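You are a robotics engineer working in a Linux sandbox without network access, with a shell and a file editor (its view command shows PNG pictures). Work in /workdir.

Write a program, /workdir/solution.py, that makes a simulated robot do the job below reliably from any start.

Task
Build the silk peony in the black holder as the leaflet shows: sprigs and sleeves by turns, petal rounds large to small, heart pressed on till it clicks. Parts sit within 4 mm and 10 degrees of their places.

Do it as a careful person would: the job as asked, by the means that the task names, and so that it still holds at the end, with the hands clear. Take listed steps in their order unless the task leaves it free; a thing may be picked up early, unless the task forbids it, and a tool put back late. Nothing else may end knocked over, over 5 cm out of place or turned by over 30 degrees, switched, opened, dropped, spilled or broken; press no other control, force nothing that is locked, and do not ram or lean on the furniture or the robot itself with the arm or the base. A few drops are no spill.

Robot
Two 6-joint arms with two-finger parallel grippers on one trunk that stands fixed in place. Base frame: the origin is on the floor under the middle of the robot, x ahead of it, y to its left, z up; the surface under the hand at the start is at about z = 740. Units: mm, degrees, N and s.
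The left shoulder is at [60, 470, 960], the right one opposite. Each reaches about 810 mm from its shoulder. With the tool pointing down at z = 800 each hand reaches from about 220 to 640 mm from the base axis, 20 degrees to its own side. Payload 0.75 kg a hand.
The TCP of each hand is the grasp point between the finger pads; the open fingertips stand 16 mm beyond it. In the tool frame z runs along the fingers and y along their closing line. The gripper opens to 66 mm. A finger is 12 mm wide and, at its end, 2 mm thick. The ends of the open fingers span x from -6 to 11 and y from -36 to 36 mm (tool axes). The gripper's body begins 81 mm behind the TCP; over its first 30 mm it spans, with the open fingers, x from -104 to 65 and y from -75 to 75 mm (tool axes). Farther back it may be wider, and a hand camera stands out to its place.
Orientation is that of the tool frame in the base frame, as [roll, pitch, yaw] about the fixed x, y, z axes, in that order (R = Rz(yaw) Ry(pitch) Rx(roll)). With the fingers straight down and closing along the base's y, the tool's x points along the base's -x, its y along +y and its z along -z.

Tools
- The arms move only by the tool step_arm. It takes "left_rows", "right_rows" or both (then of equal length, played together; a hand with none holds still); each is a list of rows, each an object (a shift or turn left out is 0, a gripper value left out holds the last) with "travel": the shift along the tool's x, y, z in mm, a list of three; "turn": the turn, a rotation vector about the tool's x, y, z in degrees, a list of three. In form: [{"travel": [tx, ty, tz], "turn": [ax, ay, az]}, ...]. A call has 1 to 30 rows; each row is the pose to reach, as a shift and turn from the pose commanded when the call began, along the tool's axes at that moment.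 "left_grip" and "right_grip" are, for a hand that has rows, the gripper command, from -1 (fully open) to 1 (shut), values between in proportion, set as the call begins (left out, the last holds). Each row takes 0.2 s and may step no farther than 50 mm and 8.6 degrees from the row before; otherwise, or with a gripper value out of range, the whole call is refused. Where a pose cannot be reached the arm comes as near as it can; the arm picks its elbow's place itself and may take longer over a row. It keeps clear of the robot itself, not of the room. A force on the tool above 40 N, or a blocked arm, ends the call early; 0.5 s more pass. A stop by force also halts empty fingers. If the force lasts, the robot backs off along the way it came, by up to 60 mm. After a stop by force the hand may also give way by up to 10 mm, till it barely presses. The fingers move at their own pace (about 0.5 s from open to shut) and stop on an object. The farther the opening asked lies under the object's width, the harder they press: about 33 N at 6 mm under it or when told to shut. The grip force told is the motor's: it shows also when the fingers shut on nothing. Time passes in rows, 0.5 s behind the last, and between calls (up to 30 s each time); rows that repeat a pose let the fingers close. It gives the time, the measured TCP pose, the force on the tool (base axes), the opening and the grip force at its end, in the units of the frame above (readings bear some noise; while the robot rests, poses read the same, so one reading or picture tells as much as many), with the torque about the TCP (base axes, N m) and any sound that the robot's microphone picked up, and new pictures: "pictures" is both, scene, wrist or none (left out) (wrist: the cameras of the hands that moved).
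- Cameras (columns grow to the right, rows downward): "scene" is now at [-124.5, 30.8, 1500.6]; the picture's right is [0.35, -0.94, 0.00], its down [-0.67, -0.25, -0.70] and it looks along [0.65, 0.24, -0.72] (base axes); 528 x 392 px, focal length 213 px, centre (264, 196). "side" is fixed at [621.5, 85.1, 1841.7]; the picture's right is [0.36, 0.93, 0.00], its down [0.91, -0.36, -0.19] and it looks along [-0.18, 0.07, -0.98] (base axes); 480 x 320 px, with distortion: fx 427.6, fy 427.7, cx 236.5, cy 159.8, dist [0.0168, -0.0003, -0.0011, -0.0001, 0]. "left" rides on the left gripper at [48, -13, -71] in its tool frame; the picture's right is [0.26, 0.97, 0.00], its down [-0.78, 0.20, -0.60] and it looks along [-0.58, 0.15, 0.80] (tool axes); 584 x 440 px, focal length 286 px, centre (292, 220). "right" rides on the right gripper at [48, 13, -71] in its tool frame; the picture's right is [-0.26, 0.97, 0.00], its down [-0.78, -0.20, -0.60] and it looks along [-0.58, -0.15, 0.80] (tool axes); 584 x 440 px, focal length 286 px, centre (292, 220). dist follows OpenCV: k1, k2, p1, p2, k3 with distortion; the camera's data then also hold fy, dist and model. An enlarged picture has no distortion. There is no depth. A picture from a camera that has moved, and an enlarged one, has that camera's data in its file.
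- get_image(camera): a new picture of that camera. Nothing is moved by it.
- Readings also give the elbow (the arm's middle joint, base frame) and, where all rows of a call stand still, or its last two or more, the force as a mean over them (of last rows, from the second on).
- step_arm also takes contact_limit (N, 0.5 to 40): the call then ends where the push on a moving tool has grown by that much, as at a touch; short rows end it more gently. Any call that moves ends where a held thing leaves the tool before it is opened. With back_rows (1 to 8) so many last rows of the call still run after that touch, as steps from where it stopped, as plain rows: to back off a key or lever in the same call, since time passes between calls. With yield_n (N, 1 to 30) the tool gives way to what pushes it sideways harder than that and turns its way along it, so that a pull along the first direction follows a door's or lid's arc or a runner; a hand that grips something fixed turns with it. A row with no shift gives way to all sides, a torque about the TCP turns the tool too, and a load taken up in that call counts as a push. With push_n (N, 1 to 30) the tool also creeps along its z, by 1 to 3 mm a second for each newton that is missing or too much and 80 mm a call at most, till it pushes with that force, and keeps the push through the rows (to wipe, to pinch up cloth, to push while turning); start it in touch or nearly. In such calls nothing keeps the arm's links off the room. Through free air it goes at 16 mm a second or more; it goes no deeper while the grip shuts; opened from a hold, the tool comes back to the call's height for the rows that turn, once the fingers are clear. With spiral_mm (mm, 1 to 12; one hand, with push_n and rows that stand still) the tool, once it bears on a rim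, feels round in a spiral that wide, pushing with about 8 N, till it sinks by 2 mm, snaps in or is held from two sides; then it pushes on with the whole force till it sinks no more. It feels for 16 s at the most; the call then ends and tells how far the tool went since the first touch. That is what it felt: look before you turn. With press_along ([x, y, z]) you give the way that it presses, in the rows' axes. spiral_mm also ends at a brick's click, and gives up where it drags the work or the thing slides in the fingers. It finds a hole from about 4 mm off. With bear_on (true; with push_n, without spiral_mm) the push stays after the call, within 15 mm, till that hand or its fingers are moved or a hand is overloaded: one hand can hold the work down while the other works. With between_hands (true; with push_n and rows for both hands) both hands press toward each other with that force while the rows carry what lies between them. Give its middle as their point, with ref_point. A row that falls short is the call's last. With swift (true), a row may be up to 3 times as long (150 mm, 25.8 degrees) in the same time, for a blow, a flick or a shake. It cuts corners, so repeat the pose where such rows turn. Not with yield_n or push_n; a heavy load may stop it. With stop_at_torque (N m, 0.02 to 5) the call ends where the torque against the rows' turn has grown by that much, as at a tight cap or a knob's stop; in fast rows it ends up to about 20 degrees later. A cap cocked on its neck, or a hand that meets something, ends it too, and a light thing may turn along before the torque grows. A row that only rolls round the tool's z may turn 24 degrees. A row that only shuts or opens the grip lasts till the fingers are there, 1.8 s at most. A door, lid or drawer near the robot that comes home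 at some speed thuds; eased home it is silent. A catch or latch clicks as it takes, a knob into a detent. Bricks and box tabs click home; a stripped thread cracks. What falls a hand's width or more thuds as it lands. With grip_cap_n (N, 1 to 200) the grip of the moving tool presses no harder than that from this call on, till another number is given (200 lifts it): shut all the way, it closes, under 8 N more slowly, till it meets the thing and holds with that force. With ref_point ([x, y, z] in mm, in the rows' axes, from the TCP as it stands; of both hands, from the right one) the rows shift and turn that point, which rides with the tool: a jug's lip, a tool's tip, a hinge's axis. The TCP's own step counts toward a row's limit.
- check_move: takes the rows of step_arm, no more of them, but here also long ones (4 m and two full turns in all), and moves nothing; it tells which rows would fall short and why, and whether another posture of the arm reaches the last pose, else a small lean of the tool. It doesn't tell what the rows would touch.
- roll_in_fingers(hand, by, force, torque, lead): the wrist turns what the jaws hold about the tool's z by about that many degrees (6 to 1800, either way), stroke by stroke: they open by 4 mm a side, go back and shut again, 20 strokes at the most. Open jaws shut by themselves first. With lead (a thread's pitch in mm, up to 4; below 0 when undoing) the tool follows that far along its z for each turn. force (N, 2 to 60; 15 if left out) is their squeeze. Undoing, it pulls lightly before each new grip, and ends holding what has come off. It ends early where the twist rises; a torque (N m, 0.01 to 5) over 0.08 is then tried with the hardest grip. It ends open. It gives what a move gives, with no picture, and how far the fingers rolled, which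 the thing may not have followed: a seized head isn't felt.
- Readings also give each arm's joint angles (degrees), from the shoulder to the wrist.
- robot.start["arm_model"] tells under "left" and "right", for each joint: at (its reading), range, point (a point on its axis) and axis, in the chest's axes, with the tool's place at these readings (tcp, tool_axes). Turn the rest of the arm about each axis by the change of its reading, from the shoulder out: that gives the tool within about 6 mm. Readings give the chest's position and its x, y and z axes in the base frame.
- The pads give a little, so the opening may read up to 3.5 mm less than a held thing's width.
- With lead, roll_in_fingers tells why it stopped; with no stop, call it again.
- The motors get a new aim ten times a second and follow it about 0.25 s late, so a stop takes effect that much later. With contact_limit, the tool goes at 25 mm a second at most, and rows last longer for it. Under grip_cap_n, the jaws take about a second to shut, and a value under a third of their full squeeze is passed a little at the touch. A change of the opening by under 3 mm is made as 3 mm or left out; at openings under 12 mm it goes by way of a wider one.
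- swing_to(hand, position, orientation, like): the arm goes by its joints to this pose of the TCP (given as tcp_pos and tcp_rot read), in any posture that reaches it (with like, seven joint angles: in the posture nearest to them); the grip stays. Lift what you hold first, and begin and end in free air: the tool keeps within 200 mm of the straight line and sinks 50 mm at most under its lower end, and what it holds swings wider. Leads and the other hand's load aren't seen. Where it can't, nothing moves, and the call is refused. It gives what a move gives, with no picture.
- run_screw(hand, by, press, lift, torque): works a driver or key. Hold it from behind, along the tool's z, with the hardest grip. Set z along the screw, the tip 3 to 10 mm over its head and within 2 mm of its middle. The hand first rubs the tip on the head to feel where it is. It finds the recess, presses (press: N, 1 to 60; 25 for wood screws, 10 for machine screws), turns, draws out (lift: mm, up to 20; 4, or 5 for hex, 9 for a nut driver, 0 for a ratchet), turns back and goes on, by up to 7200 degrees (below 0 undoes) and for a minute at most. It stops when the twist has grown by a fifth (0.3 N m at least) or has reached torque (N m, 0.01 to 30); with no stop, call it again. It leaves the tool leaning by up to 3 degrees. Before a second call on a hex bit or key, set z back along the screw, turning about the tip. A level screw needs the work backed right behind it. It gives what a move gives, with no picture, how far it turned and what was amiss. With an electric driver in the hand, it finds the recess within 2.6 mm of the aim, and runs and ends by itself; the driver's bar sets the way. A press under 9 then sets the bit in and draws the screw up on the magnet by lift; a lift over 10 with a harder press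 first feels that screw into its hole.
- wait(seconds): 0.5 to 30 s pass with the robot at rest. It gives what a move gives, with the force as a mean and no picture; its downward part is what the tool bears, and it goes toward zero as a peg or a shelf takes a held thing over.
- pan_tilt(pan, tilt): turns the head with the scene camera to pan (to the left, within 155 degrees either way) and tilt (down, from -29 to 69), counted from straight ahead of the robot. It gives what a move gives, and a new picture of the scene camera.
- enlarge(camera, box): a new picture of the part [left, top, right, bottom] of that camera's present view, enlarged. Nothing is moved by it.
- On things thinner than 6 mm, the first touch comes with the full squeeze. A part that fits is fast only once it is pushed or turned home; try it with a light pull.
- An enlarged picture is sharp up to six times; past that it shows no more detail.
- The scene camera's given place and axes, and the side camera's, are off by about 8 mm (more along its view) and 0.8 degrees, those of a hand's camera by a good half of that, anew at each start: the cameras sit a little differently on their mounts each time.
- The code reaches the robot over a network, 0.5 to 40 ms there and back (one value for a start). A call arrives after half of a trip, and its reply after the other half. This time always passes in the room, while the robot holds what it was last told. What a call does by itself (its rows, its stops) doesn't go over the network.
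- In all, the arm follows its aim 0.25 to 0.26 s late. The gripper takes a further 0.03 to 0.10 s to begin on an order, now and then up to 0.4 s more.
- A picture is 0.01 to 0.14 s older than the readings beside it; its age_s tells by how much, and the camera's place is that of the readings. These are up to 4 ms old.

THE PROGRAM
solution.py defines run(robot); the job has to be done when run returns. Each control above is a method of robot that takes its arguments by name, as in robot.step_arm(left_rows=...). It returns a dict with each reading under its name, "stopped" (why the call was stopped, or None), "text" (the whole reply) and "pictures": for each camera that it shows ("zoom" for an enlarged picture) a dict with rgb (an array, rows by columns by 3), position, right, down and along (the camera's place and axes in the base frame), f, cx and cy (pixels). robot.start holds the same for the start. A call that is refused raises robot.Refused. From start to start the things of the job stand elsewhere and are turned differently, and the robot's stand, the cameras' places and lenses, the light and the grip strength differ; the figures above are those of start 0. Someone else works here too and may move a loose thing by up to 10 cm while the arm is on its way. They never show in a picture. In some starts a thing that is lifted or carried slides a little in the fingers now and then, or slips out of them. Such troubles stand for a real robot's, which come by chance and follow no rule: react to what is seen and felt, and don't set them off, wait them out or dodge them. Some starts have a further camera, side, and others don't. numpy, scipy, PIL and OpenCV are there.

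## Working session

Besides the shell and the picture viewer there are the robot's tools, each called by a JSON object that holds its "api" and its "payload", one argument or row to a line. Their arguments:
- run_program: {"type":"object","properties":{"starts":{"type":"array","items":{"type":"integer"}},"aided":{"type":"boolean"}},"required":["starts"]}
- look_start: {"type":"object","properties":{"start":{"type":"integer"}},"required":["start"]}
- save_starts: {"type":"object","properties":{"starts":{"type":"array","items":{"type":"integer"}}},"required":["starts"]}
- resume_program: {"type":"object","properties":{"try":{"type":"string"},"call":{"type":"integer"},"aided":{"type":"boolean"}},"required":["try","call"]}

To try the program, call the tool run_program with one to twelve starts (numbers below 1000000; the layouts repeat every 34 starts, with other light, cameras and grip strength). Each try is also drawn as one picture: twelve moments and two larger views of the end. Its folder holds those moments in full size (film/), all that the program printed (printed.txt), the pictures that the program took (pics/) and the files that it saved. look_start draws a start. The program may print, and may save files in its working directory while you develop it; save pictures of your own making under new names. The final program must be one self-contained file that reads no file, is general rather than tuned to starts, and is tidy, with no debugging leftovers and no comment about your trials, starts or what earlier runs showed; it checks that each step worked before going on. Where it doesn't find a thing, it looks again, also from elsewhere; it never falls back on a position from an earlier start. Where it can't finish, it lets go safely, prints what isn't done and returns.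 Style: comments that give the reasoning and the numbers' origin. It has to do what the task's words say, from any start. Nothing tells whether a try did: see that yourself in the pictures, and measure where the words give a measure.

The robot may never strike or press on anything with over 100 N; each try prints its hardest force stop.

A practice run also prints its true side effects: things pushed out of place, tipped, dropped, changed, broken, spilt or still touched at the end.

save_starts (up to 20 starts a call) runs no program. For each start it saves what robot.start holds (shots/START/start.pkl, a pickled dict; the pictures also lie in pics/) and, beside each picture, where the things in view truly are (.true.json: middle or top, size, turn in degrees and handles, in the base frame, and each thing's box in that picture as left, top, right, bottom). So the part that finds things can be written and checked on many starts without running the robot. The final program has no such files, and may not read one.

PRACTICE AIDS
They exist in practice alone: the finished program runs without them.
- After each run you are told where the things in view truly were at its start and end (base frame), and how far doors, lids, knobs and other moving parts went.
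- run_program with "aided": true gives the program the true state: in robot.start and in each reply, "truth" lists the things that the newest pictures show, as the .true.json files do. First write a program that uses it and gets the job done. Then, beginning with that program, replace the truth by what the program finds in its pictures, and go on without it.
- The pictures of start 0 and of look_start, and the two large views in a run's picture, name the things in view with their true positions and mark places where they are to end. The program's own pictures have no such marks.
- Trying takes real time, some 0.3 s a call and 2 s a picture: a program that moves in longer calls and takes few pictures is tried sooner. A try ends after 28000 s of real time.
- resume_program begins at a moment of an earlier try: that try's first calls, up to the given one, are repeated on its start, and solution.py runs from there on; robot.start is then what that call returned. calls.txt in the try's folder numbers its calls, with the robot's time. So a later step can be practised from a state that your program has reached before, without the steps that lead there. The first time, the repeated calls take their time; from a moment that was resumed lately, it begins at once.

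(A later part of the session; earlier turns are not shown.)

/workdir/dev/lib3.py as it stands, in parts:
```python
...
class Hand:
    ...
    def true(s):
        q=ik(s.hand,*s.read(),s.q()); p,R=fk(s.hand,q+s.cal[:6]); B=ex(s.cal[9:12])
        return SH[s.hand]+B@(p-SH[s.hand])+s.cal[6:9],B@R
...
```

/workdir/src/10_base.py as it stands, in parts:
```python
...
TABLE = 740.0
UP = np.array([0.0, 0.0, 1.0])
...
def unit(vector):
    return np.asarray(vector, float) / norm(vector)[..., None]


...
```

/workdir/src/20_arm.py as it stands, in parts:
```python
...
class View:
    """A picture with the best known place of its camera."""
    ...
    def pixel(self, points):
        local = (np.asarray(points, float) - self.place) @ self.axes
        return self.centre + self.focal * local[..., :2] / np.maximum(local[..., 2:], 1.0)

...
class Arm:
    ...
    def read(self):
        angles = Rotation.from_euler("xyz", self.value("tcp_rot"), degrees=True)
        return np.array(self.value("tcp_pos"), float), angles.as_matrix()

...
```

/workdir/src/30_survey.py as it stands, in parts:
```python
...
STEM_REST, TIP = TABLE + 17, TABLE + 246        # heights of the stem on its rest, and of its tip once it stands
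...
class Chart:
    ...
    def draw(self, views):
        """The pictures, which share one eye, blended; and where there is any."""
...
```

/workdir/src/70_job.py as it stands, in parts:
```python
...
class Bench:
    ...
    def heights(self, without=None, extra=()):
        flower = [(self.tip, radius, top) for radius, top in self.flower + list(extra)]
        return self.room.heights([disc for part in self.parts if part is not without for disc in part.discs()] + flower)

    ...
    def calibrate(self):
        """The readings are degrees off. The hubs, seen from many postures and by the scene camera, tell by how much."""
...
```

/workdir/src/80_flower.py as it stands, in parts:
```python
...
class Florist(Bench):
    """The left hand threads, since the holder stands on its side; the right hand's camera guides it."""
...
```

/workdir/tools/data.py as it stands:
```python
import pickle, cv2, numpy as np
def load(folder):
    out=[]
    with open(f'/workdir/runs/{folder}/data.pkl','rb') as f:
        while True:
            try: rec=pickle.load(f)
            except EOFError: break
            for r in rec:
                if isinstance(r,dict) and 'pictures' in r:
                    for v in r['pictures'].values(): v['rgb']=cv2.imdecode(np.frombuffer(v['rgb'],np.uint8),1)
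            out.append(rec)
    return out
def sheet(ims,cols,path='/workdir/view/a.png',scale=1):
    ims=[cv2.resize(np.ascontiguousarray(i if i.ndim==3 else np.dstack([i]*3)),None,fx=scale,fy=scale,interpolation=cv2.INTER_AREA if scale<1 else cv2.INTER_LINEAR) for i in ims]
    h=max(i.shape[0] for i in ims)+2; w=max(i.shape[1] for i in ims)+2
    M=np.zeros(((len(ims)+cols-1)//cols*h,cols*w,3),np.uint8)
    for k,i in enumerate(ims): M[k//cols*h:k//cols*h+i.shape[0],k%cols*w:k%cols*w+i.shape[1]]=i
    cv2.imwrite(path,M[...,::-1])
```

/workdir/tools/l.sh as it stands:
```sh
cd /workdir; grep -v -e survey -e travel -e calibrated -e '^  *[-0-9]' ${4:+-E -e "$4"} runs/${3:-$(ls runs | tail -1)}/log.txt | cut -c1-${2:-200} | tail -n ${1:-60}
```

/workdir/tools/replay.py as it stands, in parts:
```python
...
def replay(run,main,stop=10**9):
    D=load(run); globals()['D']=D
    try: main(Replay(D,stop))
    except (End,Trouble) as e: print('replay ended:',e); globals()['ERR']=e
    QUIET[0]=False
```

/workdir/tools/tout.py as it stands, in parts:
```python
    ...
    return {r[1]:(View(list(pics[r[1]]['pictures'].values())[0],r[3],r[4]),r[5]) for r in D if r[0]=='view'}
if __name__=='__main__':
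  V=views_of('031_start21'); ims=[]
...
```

View /workdir/view/a.png

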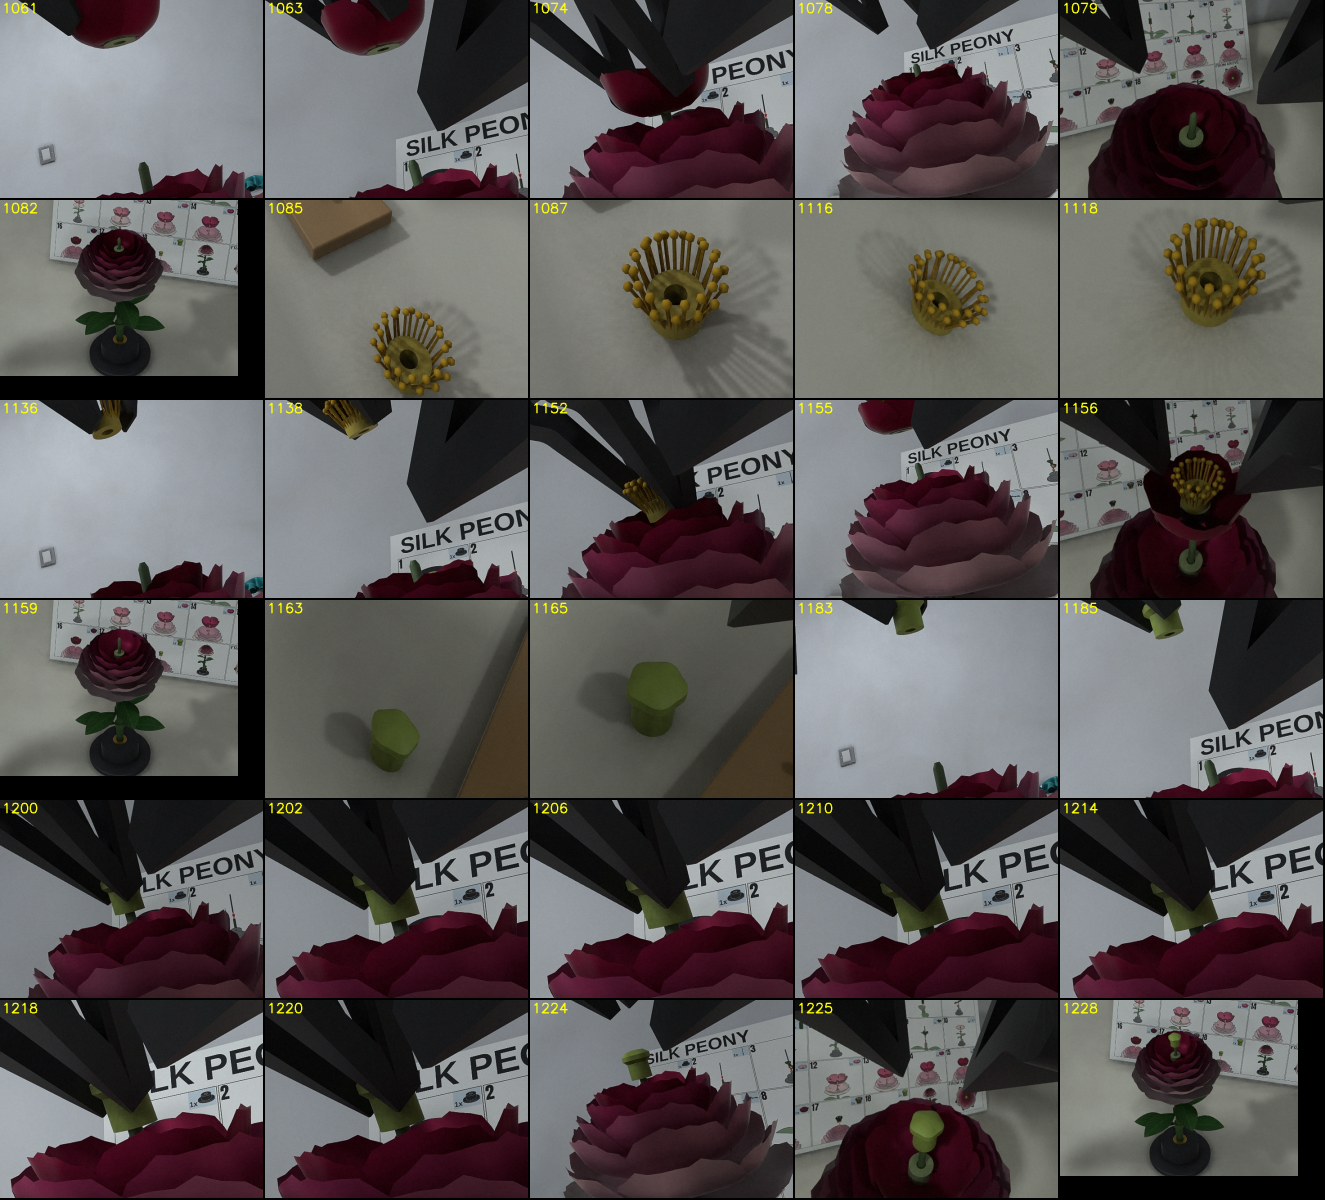

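```bash
cd /workdir && cat tools/steps.py tools/replay.py tools/env.py; python3 tools/steps.py 039_start5 left 1117 1129;  python3 tools/steps.py 039_start5 left 1164 1176; echo; sh tools/l.sh 100 190 039_start4 | head -20; python3 tools/steps.py 039_start4 left 84 104
```

```text
exec(open('/workdir/tools/env.py').read())
run,side,a,b=sys.argv[1],sys.argv[2],int(sys.argv[3]),int(sys.argv[4])
last=None
for r in load(run):
    if r[0]=='step_arm' and a-1<=r[1]<=b:
        R=r[3]; p=np.array(R[side+'_tcp_pos']); ax=Rotation.from_euler('xyz',R[side+'_tcp_rot'],degrees=True).as_matrix(); q=inverse(side,p,ax); pad=p+ax@PAD
        if last is not None: print(r[1],'pad',pad,'d',pad-last[0],'dq',q-last[1],'F',np.array(R[side+'_wrist_force']),'w',R[side+'_gripper_width'],R['stopped'] or '')
        else: print('q',q)
        last=pad,q
# exec this after setting RUN and MAIN (dev file); gives B, D and ERR
exec(open('/workdir/tools/env.py').read())
import traceback
class End(BaseException): pass
class Replay:
    Refused=RuntimeError
    def __init__(s,D,stop): s.start=D[0][1]; s.D=[r for r in D[1:] if len(r)==4 and isinstance(r[3],dict) and 'pictures' in r[3]]; s.i=0; s.stop=stop
    def __getattr__(s,name):
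        def call(**k):
            if s.i>=min(len(s.D),s.stop): raise End('end')
            r=s.D[s.i]
            if r[0]!=name: raise End(f'diverged at {r[1]}: {name} for {r[0]}')
            s.i+=1; return dict(r[3],text=r[3].get('text',''))
        return call
def dump(*a): pass
QUIET=[True]
def log(*a):
    if not QUIET[0]: print(*a)
_init=Bench.__init__
def init(self,robot): _init(self,robot); globals()['B']=self
Bench.__init__=init
def replay(run,main,stop=10**9):
    D=load(run); globals()['D']=D
    try: main(Replay(D,stop))
    except (End,Trouble) as e: print('replay ended:',e); globals()['ERR']=e
    QUIET[0]=False
import sys,glob; sys.path.insert(0,'/workdir/tools')
from data import *
for f in sorted(glob.glob('/workdir/src/[0-9]*.py')): exec(compile(open(f).read(),f,'exec'))
np.set_printoptions(precision=2, suppress=True, linewidth=200)
def log(*a): print(*a)
def truths(D):
    T={}
    for r in D:
        for x in r:
            if isinstance(x,dict):
                for t in x.get('truth',[]): T[(t['name'],tuple(t['centre']))]=t
    return list(T.values())
q [ 60.99  40.1   82.53 -22.64  40.27  49.14]
1119 pad [376.27   2.92 776.01] d [  0.47  -4.09 -14.81] dq [ 0.24  2.46 -1.56 -0.49 -0.3   0.9 ] F [-5.6 12.   3.5] w 33.0 
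1120 pad [377.67  -0.48 765.91] d [  1.4  -3.4 -10.1] dq [ 0.05  1.74 -1.15 -0.29 -0.52  0.42] F [-6.8 11.8  4.3] w 33.0 
1121 pad [378.07  -2.96 759.92] d [ 0.4  -2.48 -5.99] dq [-0.05  0.76 -0.07 -0.09 -1.31  0.2 ] F [-4.2  8.2  3.2] w 33.0 
1122 pad [379.72  -3.95 755.93] d [ 1.64 -0.99 -3.99] dq [-0.14  0.54 -0.08 -0.28 -0.88  0.03] F [-2.2  2.   4.3] w 33.0 
1123 pad [380.67  -4.33 753.65] d [ 0.95 -0.38 -2.29] dq [-0.07  0.25  0.12 -0.39 -0.67  0.44] F [ 0.3 -2.7  3.1] w 33.0 
1124 pad [380.45  -3.36 749.04] d [-0.21  0.98 -4.6 ] dq [-0.07  0.35  0.36 -0.26 -0.75  0.32] F [ 1.  -3.5  4.9] w 33.0 
1125 pad [379.74  -1.62 745.94] d [-0.71  1.74 -3.1 ] dq [ 0.    0.15  0.4  -0.33 -0.32  0.49] F [ 1.1 -4.6  3.4] w 33.0 
1126 pad [379.64  -1.52 745.74] d [-0.1  0.1 -0.2] dq [ 0.    0.    0.04 -0.03 -0.04  0.04] F [-1.7  3.   3.4] w 33.0 
1127 pad [379.41  -0.77 743.63] d [-0.24  0.75 -2.11] dq [-0.03  0.22 -0.03  0.06  0.02 -0.03] F [-5.2 12.2  3.4] w 33.0 
1128 pad [380.52  -3.14 744.13] d [ 1.11 -2.37  0.5 ] dq [ 0.07  0.41 -0.97  0.15  0.64 -0.1 ] F [-7.1 12.8  2.6] w 33.0 
1129 pad [380.6   -4.62 743.93] d [ 0.08 -1.48 -0.21] dq [ 0.08  0.3  -0.61  0.2   0.44  0.02] F [-0.8  3.3  3.3] w 17.3 
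q [64.33 57.28 50.45 -0.43 43.95 -0.81]
1166 pad [ 352.04 -134.87  776.96] d [  0.97  -2.03 -12.02] dq [ 0.    2.   -1.7  -0.01  0.    0.01] F [-8.9 18.5  3. ] w 26.6 
1167 pad [ 354.68 -138.4   770.24] d [ 2.65 -3.54 -6.71] dq [ 0.08  0.95 -0.14 -0.71 -2.01  0.53] F [-2.5  6.2  3.2] w 26.6 
1168 pad [ 353.76 -137.66  760.23] d [ -0.92   0.75 -10.01] dq [ 0.05  0.87  0.19 -0.06 -0.86  0.1 ] F [-6.5 13.3  3.3] w 26.6 
1169 pad [ 354.16 -138.83  754.92] d [ 0.4  -1.17 -5.31] dq [ 0.03  1.   -1.   -0.1   0.1   0.19] F [-9.  20.3  3.7] w 26.6 
1170 pad [ 354.56 -140.23  753.02] d [ 0.4 -1.4 -1.9] dq [ 0.02  0.63 -0.91 -0.01  0.28  0.02] F [-10.   21.5   3.5] w 26.6 
1171 pad [ 354.35 -139.8   752.01] d [-0.21  0.42 -1.01] dq [ 0.    0.05  0.07 -0.   -0.02  0.  ] F [-5.3 10.7  4.2] w 26.6 
1172 pad [ 354.01 -139.33  747.19] d [-0.33  0.47 -4.82] dq [ 0.01  0.6  -0.36 -0.01  0.06  0.02] F [-9.3 18.4  4.1] w 26.6 
1173 pad [ 355.16 -141.53  748.62] d [ 1.14 -2.2   1.43] dq [-0.01  0.27 -0.7   0.02  0.03 -0.02] F [-9.4 21.8  2.3] w 26.6 
1174 pad [ 355.13 -141.74  748.32] d [-0.02 -0.21 -0.3 ] dq [-0.03  0.09 -0.12  0.17  0.03 -0.15] F [ 0.3 -2.3  2.7] w 26.6 
1175 pad [ 354.32 -140.91  745.41] d [-0.81  0.82 -2.91] dq [ 0.04  0.07  0.41 -0.04 -0.38  0.07] F [ 3.5 -8.   1.8] w 26.6 
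1176 pad [ 354.43 -140.38  744.81] d [ 0.11  0.54 -0.61] dq [ 0.    0.02  0.05 -0.16  0.03  0.12] F [-1.1 -0.4  1.9] w 14.7 

74 128s outline stem [298.49 279.71 760.52] [-0.06 -0.99  0.1 ] 0.35615599369807754
74 128s inspect stem [298.49 279.71 760.52] [-0.67 -2.01  3.52] 0.35615599369807754
84 137s down [-0.49  0.29  1.01] [ 0.03 -0.18  0.07] [4.6 4.6 3.8 4.  4.6 4.  5.2 4.4 3.3 2.6]
85 138s gripped stem 9.9 -93.39728412896291 -30 [-0.86 -0.   -0.5 ] [48.94  0.   32.84]
97 153s down [-0.67 -0.02 -0.13] [ 0.12 -0.24  0.4 ] [4.1 4.  5.3 5.6 4.1 4.8 5. ]
98 154s in 2 [-1.18  0.7  -2.47]
99 155s in 6 [-2.44  2.83 -6.29]
100 157s in 12 [ -4.81   6.42 -12.27]
101 159s in 18 [ -5.54   8.66 -17.95]
102 161s in 24 [ -7.84  11.82 -22.16]
106 169s TROUBLE the sprig cannot be reached
116 173s TROUBLE the sprig cannot be reached
126 179s TROUBLE the sprig cannot be reached
136 185s TROUBLE the sprig cannot be reached
136 185s Traceback (most recent call last):
  File "solution.py", line 1453, in guarded
    try: f(Rec(robot))
         ~^^^^^^^^^^^^
  File "solution.py", line 1458, in main
    for kind,width in STEPS: B.step(kind,width)
q [ 53.09  30.73 115.42 -26.76  58.03 -29.77]
84 pad [306.17 283.54 754.11] d [-0.4   0.92 -0.28] dq [-0.02  0.01  0.14 -0.06 -0.03 -0.01] F [ 1.2 -3.   2.6] w 36.0 
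85 pad [305.6  284.35 753.63] d [-0.56  0.81 -0.48] dq [ 0.09 -0.02  0.28 -0.24 -0.19  0.39] F [ 3.2 -7.   6.5] w 9.9 
86 pad [295.18 295.49 823.15] d [-10.42  11.15  69.52] dq [  0.26 -11.94   2.4    2.51   9.49  -4.78] F [ 6.  -6.1 -6.5] w 9.9 
87 pad [292.48 298.32 871.95] d [-2.7   2.82 48.8 ] dq [ 0.06 -6.52 -1.84  1.31  8.39 -3.82] F [-0.6 -0.3 -7.5] w 9.9 
88 pad [409.3   53.53 883.98] d [ 116.82 -244.78   12.03] dq [-16.38  12.2   -7.69 116.4  -40.74 -89.74] F [-6.9  6.5  3.5] w 9.9 
89 pad [414.9   53.89 867.66] d [  5.59   0.36 -16.31] dq [-0.31  2.56 -0.04  4.73  0.06 -5.13] F [-3.1  1.9  3.1] w 9.9 
91 pad [411.94  58.28 852.09] d [ -2.96   4.39 -15.58] dq [-0.11  1.37  1.35  3.28  0.16 -4.66] F [ 1.9 -1.2  4.1] w 9.9 
92 pad [407.59  59.44 836.45] d [ -4.35   1.16 -15.64] dq [-0.07  1.91  0.1   0.56  0.86 -1.07] F [-5.3  3.6  4. ] w 9.9 
93 pad [409.92  58.29 832.33] d [ 2.33 -1.15 -4.12] dq [ 0.02  0.89 -0.23  1.87  0.08 -2.04] F [-7.9  5.   5.3] w 9.9 
94 pad [411.12  55.67 828.54] d [ 1.2  -2.62 -3.78] dq [ 0.17  0.89 -0.63  0.62  0.03 -0.54] F [-6.1  6.2  5.6] w 9.9 
95 pad [411.13  54.55 825.86] d [ 0.01 -1.12 -2.68] dq [ 0.11  0.51 -0.15  0.71  0.1  -0.76] F [-5.   4.   4.1] w 9.9 
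96 pad [411.26  54.77 823.65] d [ 0.14  0.22 -2.21] dq [ 0.03  0.27  0.04  0.5  -0.08 -0.64] F [-4.5  3.6  4.8] w 9.9 
97 pad [411.36  54.57 822.35] d [ 0.1 -0.2 -1.3] dq [ 0.01  0.22 -0.06  0.22  0.03 -0.25] F [-4.2  2.7  5. ] w 9.9 
98 pad [411.59  54.02 820.71] d [ 0.23 -0.56 -1.64] dq [ 0.01  0.38  0.01  0.98  0.28 -0.99] F [-4.2  4.6  6.3] w 9.9 
99 pad [412.27  52.28 820.56] d [ 0.68 -1.74 -0.15] dq [ 0.06  0.38 -0.04  1.57  0.51 -1.49] F [-5.4  5.2 10.9] w 9.9 
100 pad [413.3   49.5  820.57] d [ 1.03 -2.78  0.01] dq [ 0.01  0.72 -0.    2.83  1.29 -3.05] F [-3.1  2.1 17.7] w 9.9 
101 pad [411.84  48.17 820.29] d [-1.46 -1.33 -0.28] dq [ 0.09  0.59  0.91  4.23  1.89 -5.09] F [ 0.   0.2 27.3] w 9.9 
102 pad [411.58  46.23 818.46] d [-0.26 -1.93 -1.83] dq [-0.07  1.33  0.55  4.41  2.95 -5.46] F [-2.9 -3.3 37.3] w 9.9 
103 pad [402.76  61.83 777.03] d [ -8.82  15.6  -41.43] dq [-0.65  3.6   1.04 -0.62 -0.8  -0.23] F [-0.7  0.  15.7] w 35.7 
104 pad [378.58 139.23 798.54] d [-24.19  77.4   21.51] dq [ -8.14 -10.46  13.72  -9.7    2.18   1.56] F [ 6.1 -4.  -9.2] w 36.0 
```

```bash
cd /workdir && ls tools dev; cat tools/tside.py tools/tsurvey.py; ls runs | tr '\n' ' '; nproc
```

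```text
dev:
calfit.py
calfit2.py
e1.py
e10.py
e11.py
e12.py
e13.py
e14.py
e15.py
e2.py
e3.py
e4.py
e5.py
e6.py
e7.py
e8.py
e9.py
f1.py
f2.py
kin.py
lib0.py
lib1.py
lib2.py
lib3.py

tools:
b.sh
b2.sh
data.py
ed.py
env.py
l.sh
mont.py
pics.py
plot.py
replay.py
steps.py
tcal.py
tout.py
truth.py
tside.py
tsurvey.py
exec(open('/workdir/tools/env.py').read())
for run in sys.argv[1:]:
    D=load(run); pics={r[1]:r[3] for r in D if r[0] in('enlarge','get_image')}
    grp={}
    for i,r in enumerate(D):
        if r[0]=='view': last=r
        if r[0]=='foot':
            v=View(list(pics[last[1]]['pictures'].values())[0],last[3],last[4]); grp.setdefault(r[3] if len(r)>3 else tuple(r[1]),[]).append((v,last[5],r[1],r[2],last[1]))
    for name,G in grp.items():
        w=int(name.split()[0]) if name[0].isdigit() else 0
        part=Part('round' if w else name,G[0][2],width=w)
        tp=[find_tip(v,wh,tip,10,6) for v,wh,foot,tip,n in G]
        hp=[match_hole(v,wh,part,30,foot) for v,wh,foot,tip,n in G]
        print(name,[g[4] for g in G],[None if p is None else p.round(1).tolist() for p in tp],[(None if p is None else p.round(1).tolist(),round(float(s),2)) for p,s in hp])
        V=[g[0] for g in G]
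        for sel in ((0,1),(0,2)):
            if max(sel)>=len(V): continue
            if all(tp[i] is not None for i in sel): t,m=triangulate([V[i] for i in sel],[tp[i] for i in sel]); print('   tip',t-G[0][3],round(m,2),end='')
            if all(hp[i][0] is not None for i in sel): t,m=triangulate([V[i] for i in sel],[hp[i][0] for i in sel]); print('   hole',t-G[0][2],round(m,2),end='')
            print()
exec(open('/workdir/tools/env.py').read())
import time
NM={'stem holder':'holder','flower stem':'stem','leaf sprig':'sprig','stem sleeve':'sleeve','calyx':'calyx','petal round':'round','stamen ring':'stamen','flower heart':'heart'}
ims=[]
for run in ['024_start0','023_start1','022_start5','024_start9','024_start21','022_start30','024_start39']:
    D=load(run); V=[View(r[1]['pictures']['zoom'],*told_pose(r[1]['pictures']['zoom'])) for r in D if r[0]=='tile']
    white=np.median(Chart((340,-250),(640,450),TABLE,5).draw(V)[0].reshape(-1,3),0)
    t0=time.time(); S=Survey(V,white); T=truths(D); out=[]
    for p in S.parts:
        c=[t for t in T if NM.get(t['name'])==p.kind]; t=min(c,key=lambda t:norm(t['centre'][:2]-p.top[:2])) if c else None
        e=np.round(p.top[:2]-t['centre'][:2]).astype(int) if t else None
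        out.append(f"{p.kind[:4]}{p.width or ''}{'!' if p.width and p.width!=t['size'][0] else ''}{e}{getattr(p,'dbg','') if 1 else ''}"+(f"{wrap(p.yaw-t['yaw'],180):.0f}" if p.kind=='sprig' else f"{p.yaw:.0f}" if p.kind=='stem' else ''))
    print(run,f'{time.time()-t0:.1f}s',len(S.parts),' '.join(out))
    I=np.clip(S.chart.draw(V)[0]/white*160,0,255).astype(np.uint8); I[S.paper,0]=255; I[S.green]=0,255,0
    ims.append(I[::-1,::-1])
sheet(ims,4,scale=.34)
002_start1 004_start0 005_start0 006_start0 007_start0 008_start0 008_start1 009_start0 010_start1 011_start1 012_start0 012_start1 012_start2 013_start1 014_start1 015_start1 016_start1 017_start1 018_start1 019_start1 020_start1 021_start1 022_start0 022_start1 022_start21 022_start30 022_start5 022_start9 023_start1 024_start0 024_start21 024_start39 024_start9 025_start1 026_start1 027_start1 028_start1 029_start1 030_start1 031_start21 032_start5 033_start5 034_start5 035_start5 036_start5 037_start5 038_start5 039_start11 039_start4 039_start5 039_start7 2
```

```bash
cd /workdir && ls shots | tr '\n' ' '; ls shots/7 shots/7/pics 2>/dev/null; cat tools/truth.py | head -30; python3 - <<'EOF'
import json,glob
T={}
for f in glob.glob('/workdir/shots/7/pics/*.true.json'):
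    d=json.load(open(f)); 
    for t in (d if isinstance(d,list) else d.get('things',d)):
        T[(t['name'],tuple(t.get('centre',t.get('top',[]))))]={k:v for k,v in t.items() if k!='box'}
for t in T.values(): print(str(t)[:150])
EOF
```

```text
0 1 10 11 12 13 14 15 16 17 18 19 2 20 21 22 23 24 25 26 27 28 29 3 30 31 32 33 4 5 6 7 8 9 shots/7:
pics
start.pkl

shots/7/pics:
000_left.json
000_left.png
000_left.true.json
000_right.json
000_right.png
000_right.true.json
000_scene.json
000_scene.png
000_scene.true.json
000_side.json
000_side.png
000_side.true.json
import json, glob
def things(s):
    out={}
    for f in glob.glob(f'/workdir/shots/{s}/pics/*.true.json'):
        for t in json.load(open(f))['things']:
            out[(t['name'],tuple(t['centre']))]=t
    return [out[k] for k in sorted(out)]
{'name': 'stem holder', 'centre': [442.0, 44.0, 760.0], 'size': [100.0, 100.0, 40.0], 'yaw': 5.0, 'tilt': 0, 'foot_top_z': [740.0, 780.0]}
{'name': 'flower stem', 'centre': [298.0, 63.0, 757.0], 'size': [11.0, 11.0, 236.0], 'yaw': 178.0, 'tilt': 90, 'foot_top_z': [751.0, 764.0]}
{'name': 'leaf sprig', 'centre': [399.0, -318.0, 746.0], 'size': [140.0, 32.0, 12.0], 'yaw': -86.0, 'tilt': 0, 'foot_top_z': [740.0, 752.0]}
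{'name': 'stem sleeve', 'centre': [367.0, -58.0, 751.0], 'size': [11.0, 11.0, 22.0], 'yaw': 52.0, 'tilt': 0, 'foot_top_z': [740.0, 762.0]}
{'name': 'leaf sprig', 'centre': [464.0, -329.0, 746.0], 'size': [140.0, 32.0, 12.0], 'yaw': -92.0, 'tilt': 0, 'foot_top_z': [740.0, 752.0]}
{'name': 'stem sleeve', 'centre': [263.0, -137.0, 751.0], 'size': [11.0, 11.0, 22.0], 'yaw': 54.0, 'tilt': 0, 'foot_top_z': [740.0, 762.0]}
{'name': 'leaf sprig', 'centre': [557.0, -301.0, 746.0], 'size': [140.0, 32.0, 12.0], 'yaw': -107.0, 'tilt': 0, 'foot_top_z': [740.0, 752.0]}
{'name': 'stem sleeve', 'centre': [307.0, -401.0, 751.0], 'size': [11.0, 11.0, 22.0], 'yaw': 155.0, 'tilt': 0, 'foot_top_z': [740.0, 762.0]}
{'name': 'calyx', 'centre': [488.0, -188.0, 746.0], 'size': [32.0, 32.0, 12.0], 'yaw': -152.0, 'tilt': 0, 'foot_top_z': [740.0, 752.0]}
{'name': 'petal round', 'centre': [645.0, 329.0, 747.0], 'size': [122.0, 116.0, 13.0], 'yaw': 90.0, 'tilt': 0, 'foot_top_z': [740.0, 753.0]}
{'name': 'petal round', 'centre': [413.0, 195.0, 751.0], 'size': [112.0, 107.0, 23.0], 'yaw': -65.0, 'tilt': 0, 'foot_top_z': [740.0, 763.0]}
{'name': 'petal round', 'centre': [372.0, 359.0, 754.0], 'size': [98.0, 93.0, 28.0], 'yaw': -57.0, 'tilt': 0, 'foot_top_z': [740.0, 768.0]}
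{'name': 'petal round', 'centre': [600.0, 58.0, 754.0], 'size': [84.0, 80.0, 29.0], 'yaw': -7.0, 'tilt': 0, 'foot_top_z': [740.0, 769.0]}
{'name': 'petal round', 'centre': [588.0, -58.0, 753.0], 'size': [70.0, 67.0, 27.0], 'yaw': 32.0, 'tilt': 0, 'foot_top_z': [740.0, 767.0]}
{'name': 'petal round', 'centre': [386.0, -135.0, 752.0], 'size': [56.0, 53.0, 23.0], 'yaw': 17.0, 'tilt': 0, 'foot_top_z': [740.0, 763.0]}
{'name': 'petal round', 'centre': [478.0, -68.0, 750.0], 'size': [42.0, 40.0, 19.0], 'yaw': 67.0, 'tilt': 0, 'foot_top_z': [740.0, 759.0]}
```

```bash
cd /workdir && cat > tools/tplan.py <<'EOF'
# usage: tplan.py run stop  -> picture of heights and parts at that call
exec(open('/workdir/tools/replay.py').read())
def main(robot):
    B=Florist(robot); B.calibrate()
def show(B,scale=1):
    H=B.heights().exact; I=cv2.applyColorMap(np.clip((H-TABLE)**.5*16,0,255).astype(np.uint8),cv2.COLORMAP_TURBO)[...,::-1].copy()
    I[~B.room.table]//=2
    return I[::-1,::-1]
if __name__=='__main__':
    ims=[]
    for run in sys.argv[1:]:
        replay(run,main); ims.append(show(B))
        V=[View(r[3]['pictures']['zoom'],*B.scene) for r in D[:16] if r[0]=='enlarge']
        ims.append(np.clip(B.room.chart.draw(V)[0]/B.white*160,0,255).astype(np.uint8)[::-1,::-1])
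    sheet(ims,2,scale=.55)
EOF
python3 tools/tplan.py 039_start4 039_start7 039_start11
```

```text
survey [('42 mm petal round', [486.0, -63.0, 747.0]), ('56 mm petal round', [394.0, -130.0, 747.0]), ('112 mm petal round', [421.0, 197.0, 747.0]), ('122 mm petal round', [650.0, 330.0, 747.0]), ('98 mm petal round', [380.0, 359.0, 747.0]), ('70 mm petal round', [595.0, -53.0, 747.0]), ('84 mm petal round', [607.0, 62.0, 747.0]), ('holder', [451.0, 47.0, 780.0]), ('sprig', [474.0, -322.0, 748.0]), ('sprig', [409.0, -311.0, 748.0]), ('sprig', [566.0, -296.0, 748.0]), ('stem', [310.0, 122.0, 757.0]), ('stamen', [275.0, -90.0, 747.0]), ('heart', [370.0, -231.0, 756.0]), ('calyx', [499.0, -184.0, 752.0]), ('sleeve', [317.0, -393.0, 762.0]), ('sleeve', [377.0, -53.0, 762.0]), ('sleeve', [273.0, -132.0, 762.0])]
travel left [-11.82 -21.32 133.8   21.87  69.99 -40.55] 1
travel left [  9.91  -2.73 135.18  10.67  40.84 -51.9 ] 1
travel left [ 42.52  11.49 117.47 -19.57  38.27 -51.29] 1
travel left [ 47.27 -17.24 128.66 -27.89  72.98 -35.7 ] 1
travel left [ 58.46  20.12  82.64 -22.17  92.28 -14.77] 1
travel left [ 39.23  42.88  45.69  19.74  85.81 -14.2 ] 1
travel left [ 54.65  55.88  38.94 -12.12  70.74 -64.95] 1
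travel left [ 14.46  22.35  99.04   0.1   77.26 -73.92] 1
travel left [ 22.22  20.27 104.72  32.6   55.41  39.37] 1
travel left [ 18.2  -24.48 131.34  12.73  58.48  64.58] 1
travel left [ 44.76  -0.63 109.95 -10.47  71.96  99.  ] 1
travel left [ 45.06  10.62 120.41 -11.31  29.68  85.26] 1
travel left [29.9  25.03 74.13  1.87 99.4  79.98] 1
travel left [71.44 39.59 51.63 -6.88 69.4  80.28] 1
travel left [-12.66 -30.01 114.81   0.46  85.21  -2.65] 1
travel right [  6.6   10.32 120.18  34.45  52.12  33.14] 1
travel right [ 43.51  -8.22 121.6   12.91  49.2   24.45] 1
travel right [40.39 35.83 75.69 14.11 54.47 60.68] 1
travel right [15.65 15.78 84.04 17.43 90.13 59.67] 1
travel right [ 47.06   6.71 100.42 -10.42  73.58  95.58] 1
travel right [ 34.3    0.12 134.72 -14.12  26.25  89.86] 1
travel right [52.   53.17 42.98 -9.89 81.93 79.53] 1
travel right [ 43.23  25.27  74.4  -11.21 104.56  15.04] 1
travel right [ 60.67  22.35 102.56 -32.55  55.6  -39.19] 1
travel right [ 56.53  43.8   55.67 -12.6   66.26 -63.56] 1
travel right [ 49.61  60.58  30.76 -10.71 113.2  -64.78] 1
travel right [ 35.57  25.52  93.42  11.41  59.79 -85.58] 1
travel right [ -5.    15.33  91.24  17.45  84.76 -64.6 ] 1
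travel right [ 28.64 -21.78 131.56 -14.05  56.36 -60.26] 1
travel right [-12.66 -30.01 114.81   0.46  85.21  -2.65] 1
survey [('42 mm petal round', [480.0, -65.0, 747.0]), ('56 mm petal round', [389.0, -134.0, 747.0]), ('112 mm petal round', [414.0, 197.0, 747.0]), ('122 mm petal round', [645.0, 332.0, 747.0]), ('70 mm petal round', [591.0, -55.0, 747.0]), ('98 mm petal round', [372.0, 361.0, 747.0]), ('84 mm petal round', [603.0, 61.0, 747.0]), ('holder', [445.0, 46.0, 780.0]), ('sprig', [404.0, -316.0, 748.0]), ('sprig', [470.0, -328.0, 748.0]), ('sprig', [563.0, -302.0, 748.0]), ('stem', [302.0, 122.0, 757.0]), ('stamen', [268.0, -94.0, 747.0]), ('heart', [365.0, -237.0, 756.0]), ('calyx', [495.0, -188.0, 752.0]), ('sleeve', [312.0, -401.0, 762.0]), ('sleeve', [371.0, -56.0, 762.0]), ('sleeve', [267.0, -136.0, 762.0])]
survey [('42 mm petal round', [479.0, -65.0, 747.0]), ('56 mm petal round', [387.0, -133.0, 747.0]), ('122 mm petal round', [642.0, 333.0, 747.0]), ('112 mm petal round', [411.0, 197.0, 747.0]), ('98 mm petal round', [370.0, 361.0, 747.0]), ('70 mm petal round', [589.0, -54.0, 747.0]), ('84 mm petal round', [600.0, 62.0, 747.0]), ('holder', [443.0, 47.0, 780.0]), ('sprig', [403.0, -315.0, 748.0]), ('sprig', [469.0, -327.0, 748.0]), ('sprig', [562.0, -300.0, 748.0]), ('stem', [300.0, 122.0, 757.0]), ('stamen', [267.0, -94.0, 747.0]), ('heart', [364.0, -236.0, 756.0]), ('calyx', [494.0, -187.0, 752.0]), ('sleeve', [311.0, -400.0, 762.0]), ('sleeve', [369.0, -56.0, 762.0]), ('sleeve', [266.0, -136.0, 762.0])]
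calibrated 0.09240045530475527 [38, 61, 27] [-0.61  0.25 -0.58  0.68  3.48 -2.58  5.72  1.45 -0.68  0.13 -0.02  0.03 -0.45 -0.55  1.73  0.14  0.06  0.06  0.33  0.15 -0.78  0.43 -0.3  -3.15 -0.34 -0.33 -2.01 -0.12  0.01  0.02  0.31  2.37  0.5
 -0.17  0.37  0.27 -9.52 -5.59 10.54 -0.01  0.29  0.43]
survey [('56 mm petal round', [408.0, -115.0, 747.0]), ('112 mm petal round', [426.0, 191.0, 747.0]), ('98 mm petal round', [383.0, 356.0, 747.0]), ('122 mm petal round', [578.0, 390.0, 747.0]), ('70 mm petal round', [567.0, -26.0, 747.0]), ('84 mm petal round', [606.0, 257.0, 747.0]), ('42 mm petal round', [523.0, -124.0, 747.0]), ('holder', [450.0, 8.0, 780.0]), ('sprig', [571.0, -282.0, 748.0]), ('sprig', [389.0, -249.0, 748.0]), ('sprig', [456.0, -286.0, 748.0]), ('stem', [291.0, 189.0, 757.0]), ('stamen', [530.0, 137.0, 747.0]), ('heart', [357.0, -261.0, 756.0]), ('calyx', [359.0, -358.0, 752.0]), ('sleeve', [264.0, -366.0, 762.0]), ('sleeve', [437.0, 82.0, 762.0]), ('sleeve', [351.0, -185.0, 762.0])]
travel left [-11.05 -20.59 133.27  21.93  69.65 -40.21] 1
travel left [ 47.11 -16.53 128.05 -27.95  72.68 -36.06] 1
travel left [ 42.61  12.71 115.63 -19.28  38.82 -51.78] 1
travel left [ 26.86  23.03  97.58  11.62  58.25 -86.49] 1
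travel left [ 22.91  24.64  73.33 -10.54 106.56 -64.14] 1
travel left [ 62.53  55.4   39.88 -12.16  70.29 -64.85] 1
travel left [ 47.06  42.38  46.65  19.76  85.39 -14.41] 1
travel left [ 53.42  43.84  42.38 -13.43 117.15   9.23] 1
travel left [30.12 25.76 72.99  1.85 99.82 79.9 ] 1
travel left [69.91 37.89 54.72 -6.98 68.03 80.57] 1
travel left [ 44.79  -0.05 109.29 -10.47  71.99  98.71] 1
travel left [ 45.08  11.73 118.79 -11.    30.15  84.76] 1
travel left [ 13.03  -4.26 137.52  21.94  34.52  47.55] 1
travel left [21.34  8.4  97.46 27.8  72.48 49.09] 1
travel left [-12.66 -30.01 114.81   0.46  85.21  -2.65] 1
travel right [ 37.04   1.75 101.95   0.28  81.29   3.09] 1
travel right [ 14.82  -2.51 110.99  28.13  71.55  45.06] 1
travel right [32.09 27.22 93.06 31.1  58.78 43.52] 1
travel right [42.5  29.96 88.56 -7.24 41.75 78.71] 1
travel right [ 63.04  27.06  70.35 -10.08  82.26  88.81] 1
travel right [43.31 49.61 43.78 18.35 82.82 26.59] 1
travel right [ 51.92  46.47  32.61 -10.72 118.21 -32.29] 1
travel right [ 25.25  29.04  65.01  -1.21 104.56 -77.96] 1
travel right [ 45.74  32.12  79.58  -4.99  70.1  -68.06] 1
travel right [ 11.78   1.63 106.94  10.51  72.09 -95.41] 1
travel right [ 30.71   9.   120.89 -20.09  37.5  -50.34] 1
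travel right [ 56.87  -7.4  118.81 -28.38  70.72 -40.17] 1
travel right [ 31.   -24.13 135.75  12.92  51.11  23.91] 1
travel right [ 43.26   2.01 132.28 -13.55  26.72  88.89] 1
travel right [-12.66 -30.01 114.81   0.46  85.21  -2.65] 1
survey [('56 mm petal round', [412.0, -112.0, 747.0]), ('112 mm petal round', [431.0, 194.0, 747.0]), ('98 mm petal round', [389.0, 360.0, 747.0]), ('70 mm petal round', [571.0, -23.0, 747.0]), ('122 mm petal round', [586.0, 395.0, 747.0]), ('84 mm petal round', [613.0, 260.0, 747.0]), ('42 mm petal round', [527.0, -120.0, 747.0]), ('holder', [455.0, 12.0, 780.0]), ('sprig', [574.0, -278.0, 748.0]), ('sprig', [392.0, -247.0, 748.0]), ('sprig', [458.0, -282.0, 748.0]), ('stem', [296.0, 193.0, 757.0]), ('stamen', [536.0, 140.0, 747.0]), ('heart', [360.0, -257.0, 756.0]), ('calyx', [361.0, -354.0, 752.0]), ('sleeve', [267.0, -361.0, 762.0]), ('sleeve', [441.0, 85.0, 762.0]), ('sleeve', [354.0, -182.0, 762.0])]
survey [('112 mm petal round', [432.0, 195.0, 747.0]), ('56 mm petal round', [412.0, -111.0, 747.0]), ('98 mm petal round', [390.0, 361.0, 747.0]), ('122 mm petal round', [586.0, 395.0, 747.0]), ('70 mm petal round', [572.0, -23.0, 747.0]), ('84 mm petal round', [613.0, 261.0, 747.0]), ('42 mm petal round', [528.0, -120.0, 747.0]), ('holder', [456.0, 12.0, 780.0]), ('sprig', [575.0, -278.0, 748.0]), ('sprig', [459.0, -282.0, 748.0]), ('sprig', [393.0, -247.0, 748.0]), ('stem', [296.0, 193.0, 757.0]), ('stamen', [537.0, 140.0, 747.0]), ('heart', [360.0, -257.0, 756.0]), ('calyx', [362.0, -354.0, 752.0]), ('sleeve', [268.0, -361.0, 762.0]), ('sleeve', [442.0, 85.0, 762.0]), ('sleeve', [355.0, -182.0, 762.0])]
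calibrated 0.10239963810707309 [47, 82, 31] [ 0.39  0.39 -0.17 -0.49 -0.57 -1.76 -0.88 -0.53  0.02  0.08 -0.26 -0.02  0.45 -0.31 -4.57  0.24 -0.04 -0.04 -0.01  0.23  0.13 -0.78 -0.03 -2.52 -0.44  0.42  0.1  -0.08 -0.13 -0.    0.35  1.46  0.53
 -0.42 -0.5  -0.11  2.14 -0.23 -1.89  0.32 -0.21 -0.06]
```

View /workdir/view/a.png

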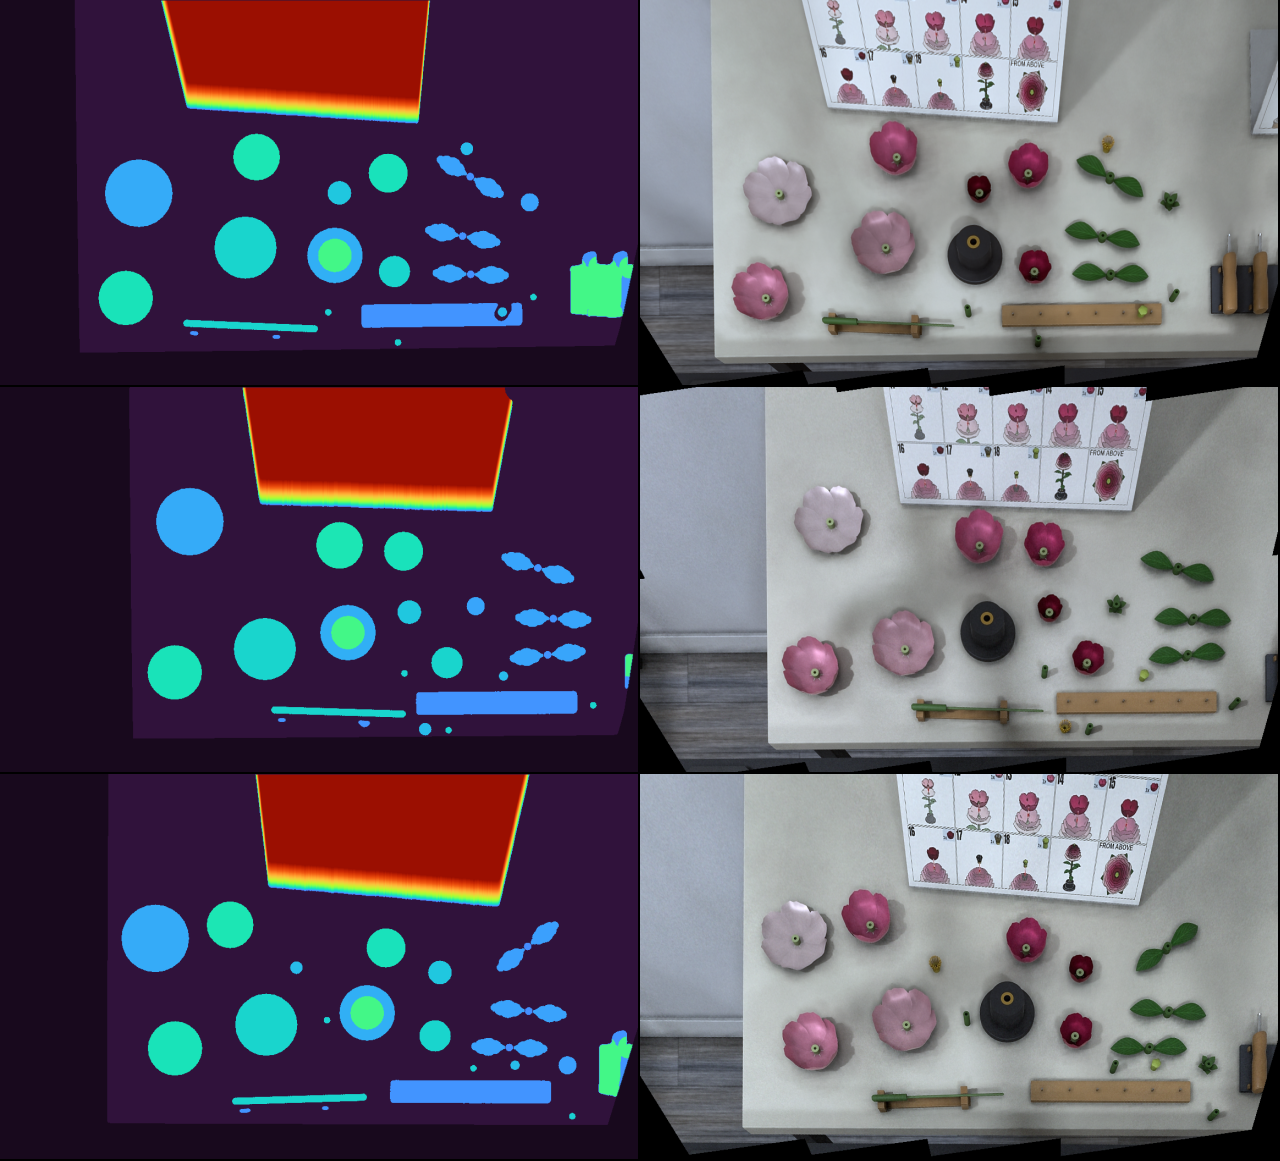

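```bash
cd /workdir && sed -i 's/^    D=load(run); globals()/    QUIET[0]=True; D=load(run); globals()/' tools/replay.py && ls -l --time-style=full-iso runs/039_start5/log.txt runs/039_start7/log.txt | cut -c30-; cat > tools/tport.py <<'EOF'
exec(open('/workdir/tools/env.py').read())
def portraits(run):
    D=load(run); pics={r[1]:r[3] for r in D if r[0]=='enlarge'}
    return [(View(pics[r[1]]['pictures']['zoom'],*r[2]),)+r[3:] for r in D if r[0]=='portrait']
if __name__=='__main__':
    ims=[]
    for v,white,tip,ring,seat in portraits(sys.argv[1]):
        c=ring+(tip-ring)*(seat-ring[2])/(TIP-ring[2]); across=unit(np.cross(c-v.place,UP)); up=unit(np.cross(across,c-v.place))
        s=np.arange(-30,30,.3); P=c-s[:,None,None]*up+s[:,None]*across
        I=cv2.remap(v.rgb,v.pixel(P).astype(np.float32),None,cv2.INTER_LINEAR); I=np.clip(I/white*200,0,255).astype(np.uint8); I[100,::6]=255; ims.append(I)
    sheet(ims,7,scale=.9)
EOF
python3 tools/tport.py 039_start5
```

```text
9 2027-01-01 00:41:19.470462114 +0000 runs/039_start5/log.txt
0 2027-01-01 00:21:07.148772460 +0000 runs/039_start7/log.txt
```

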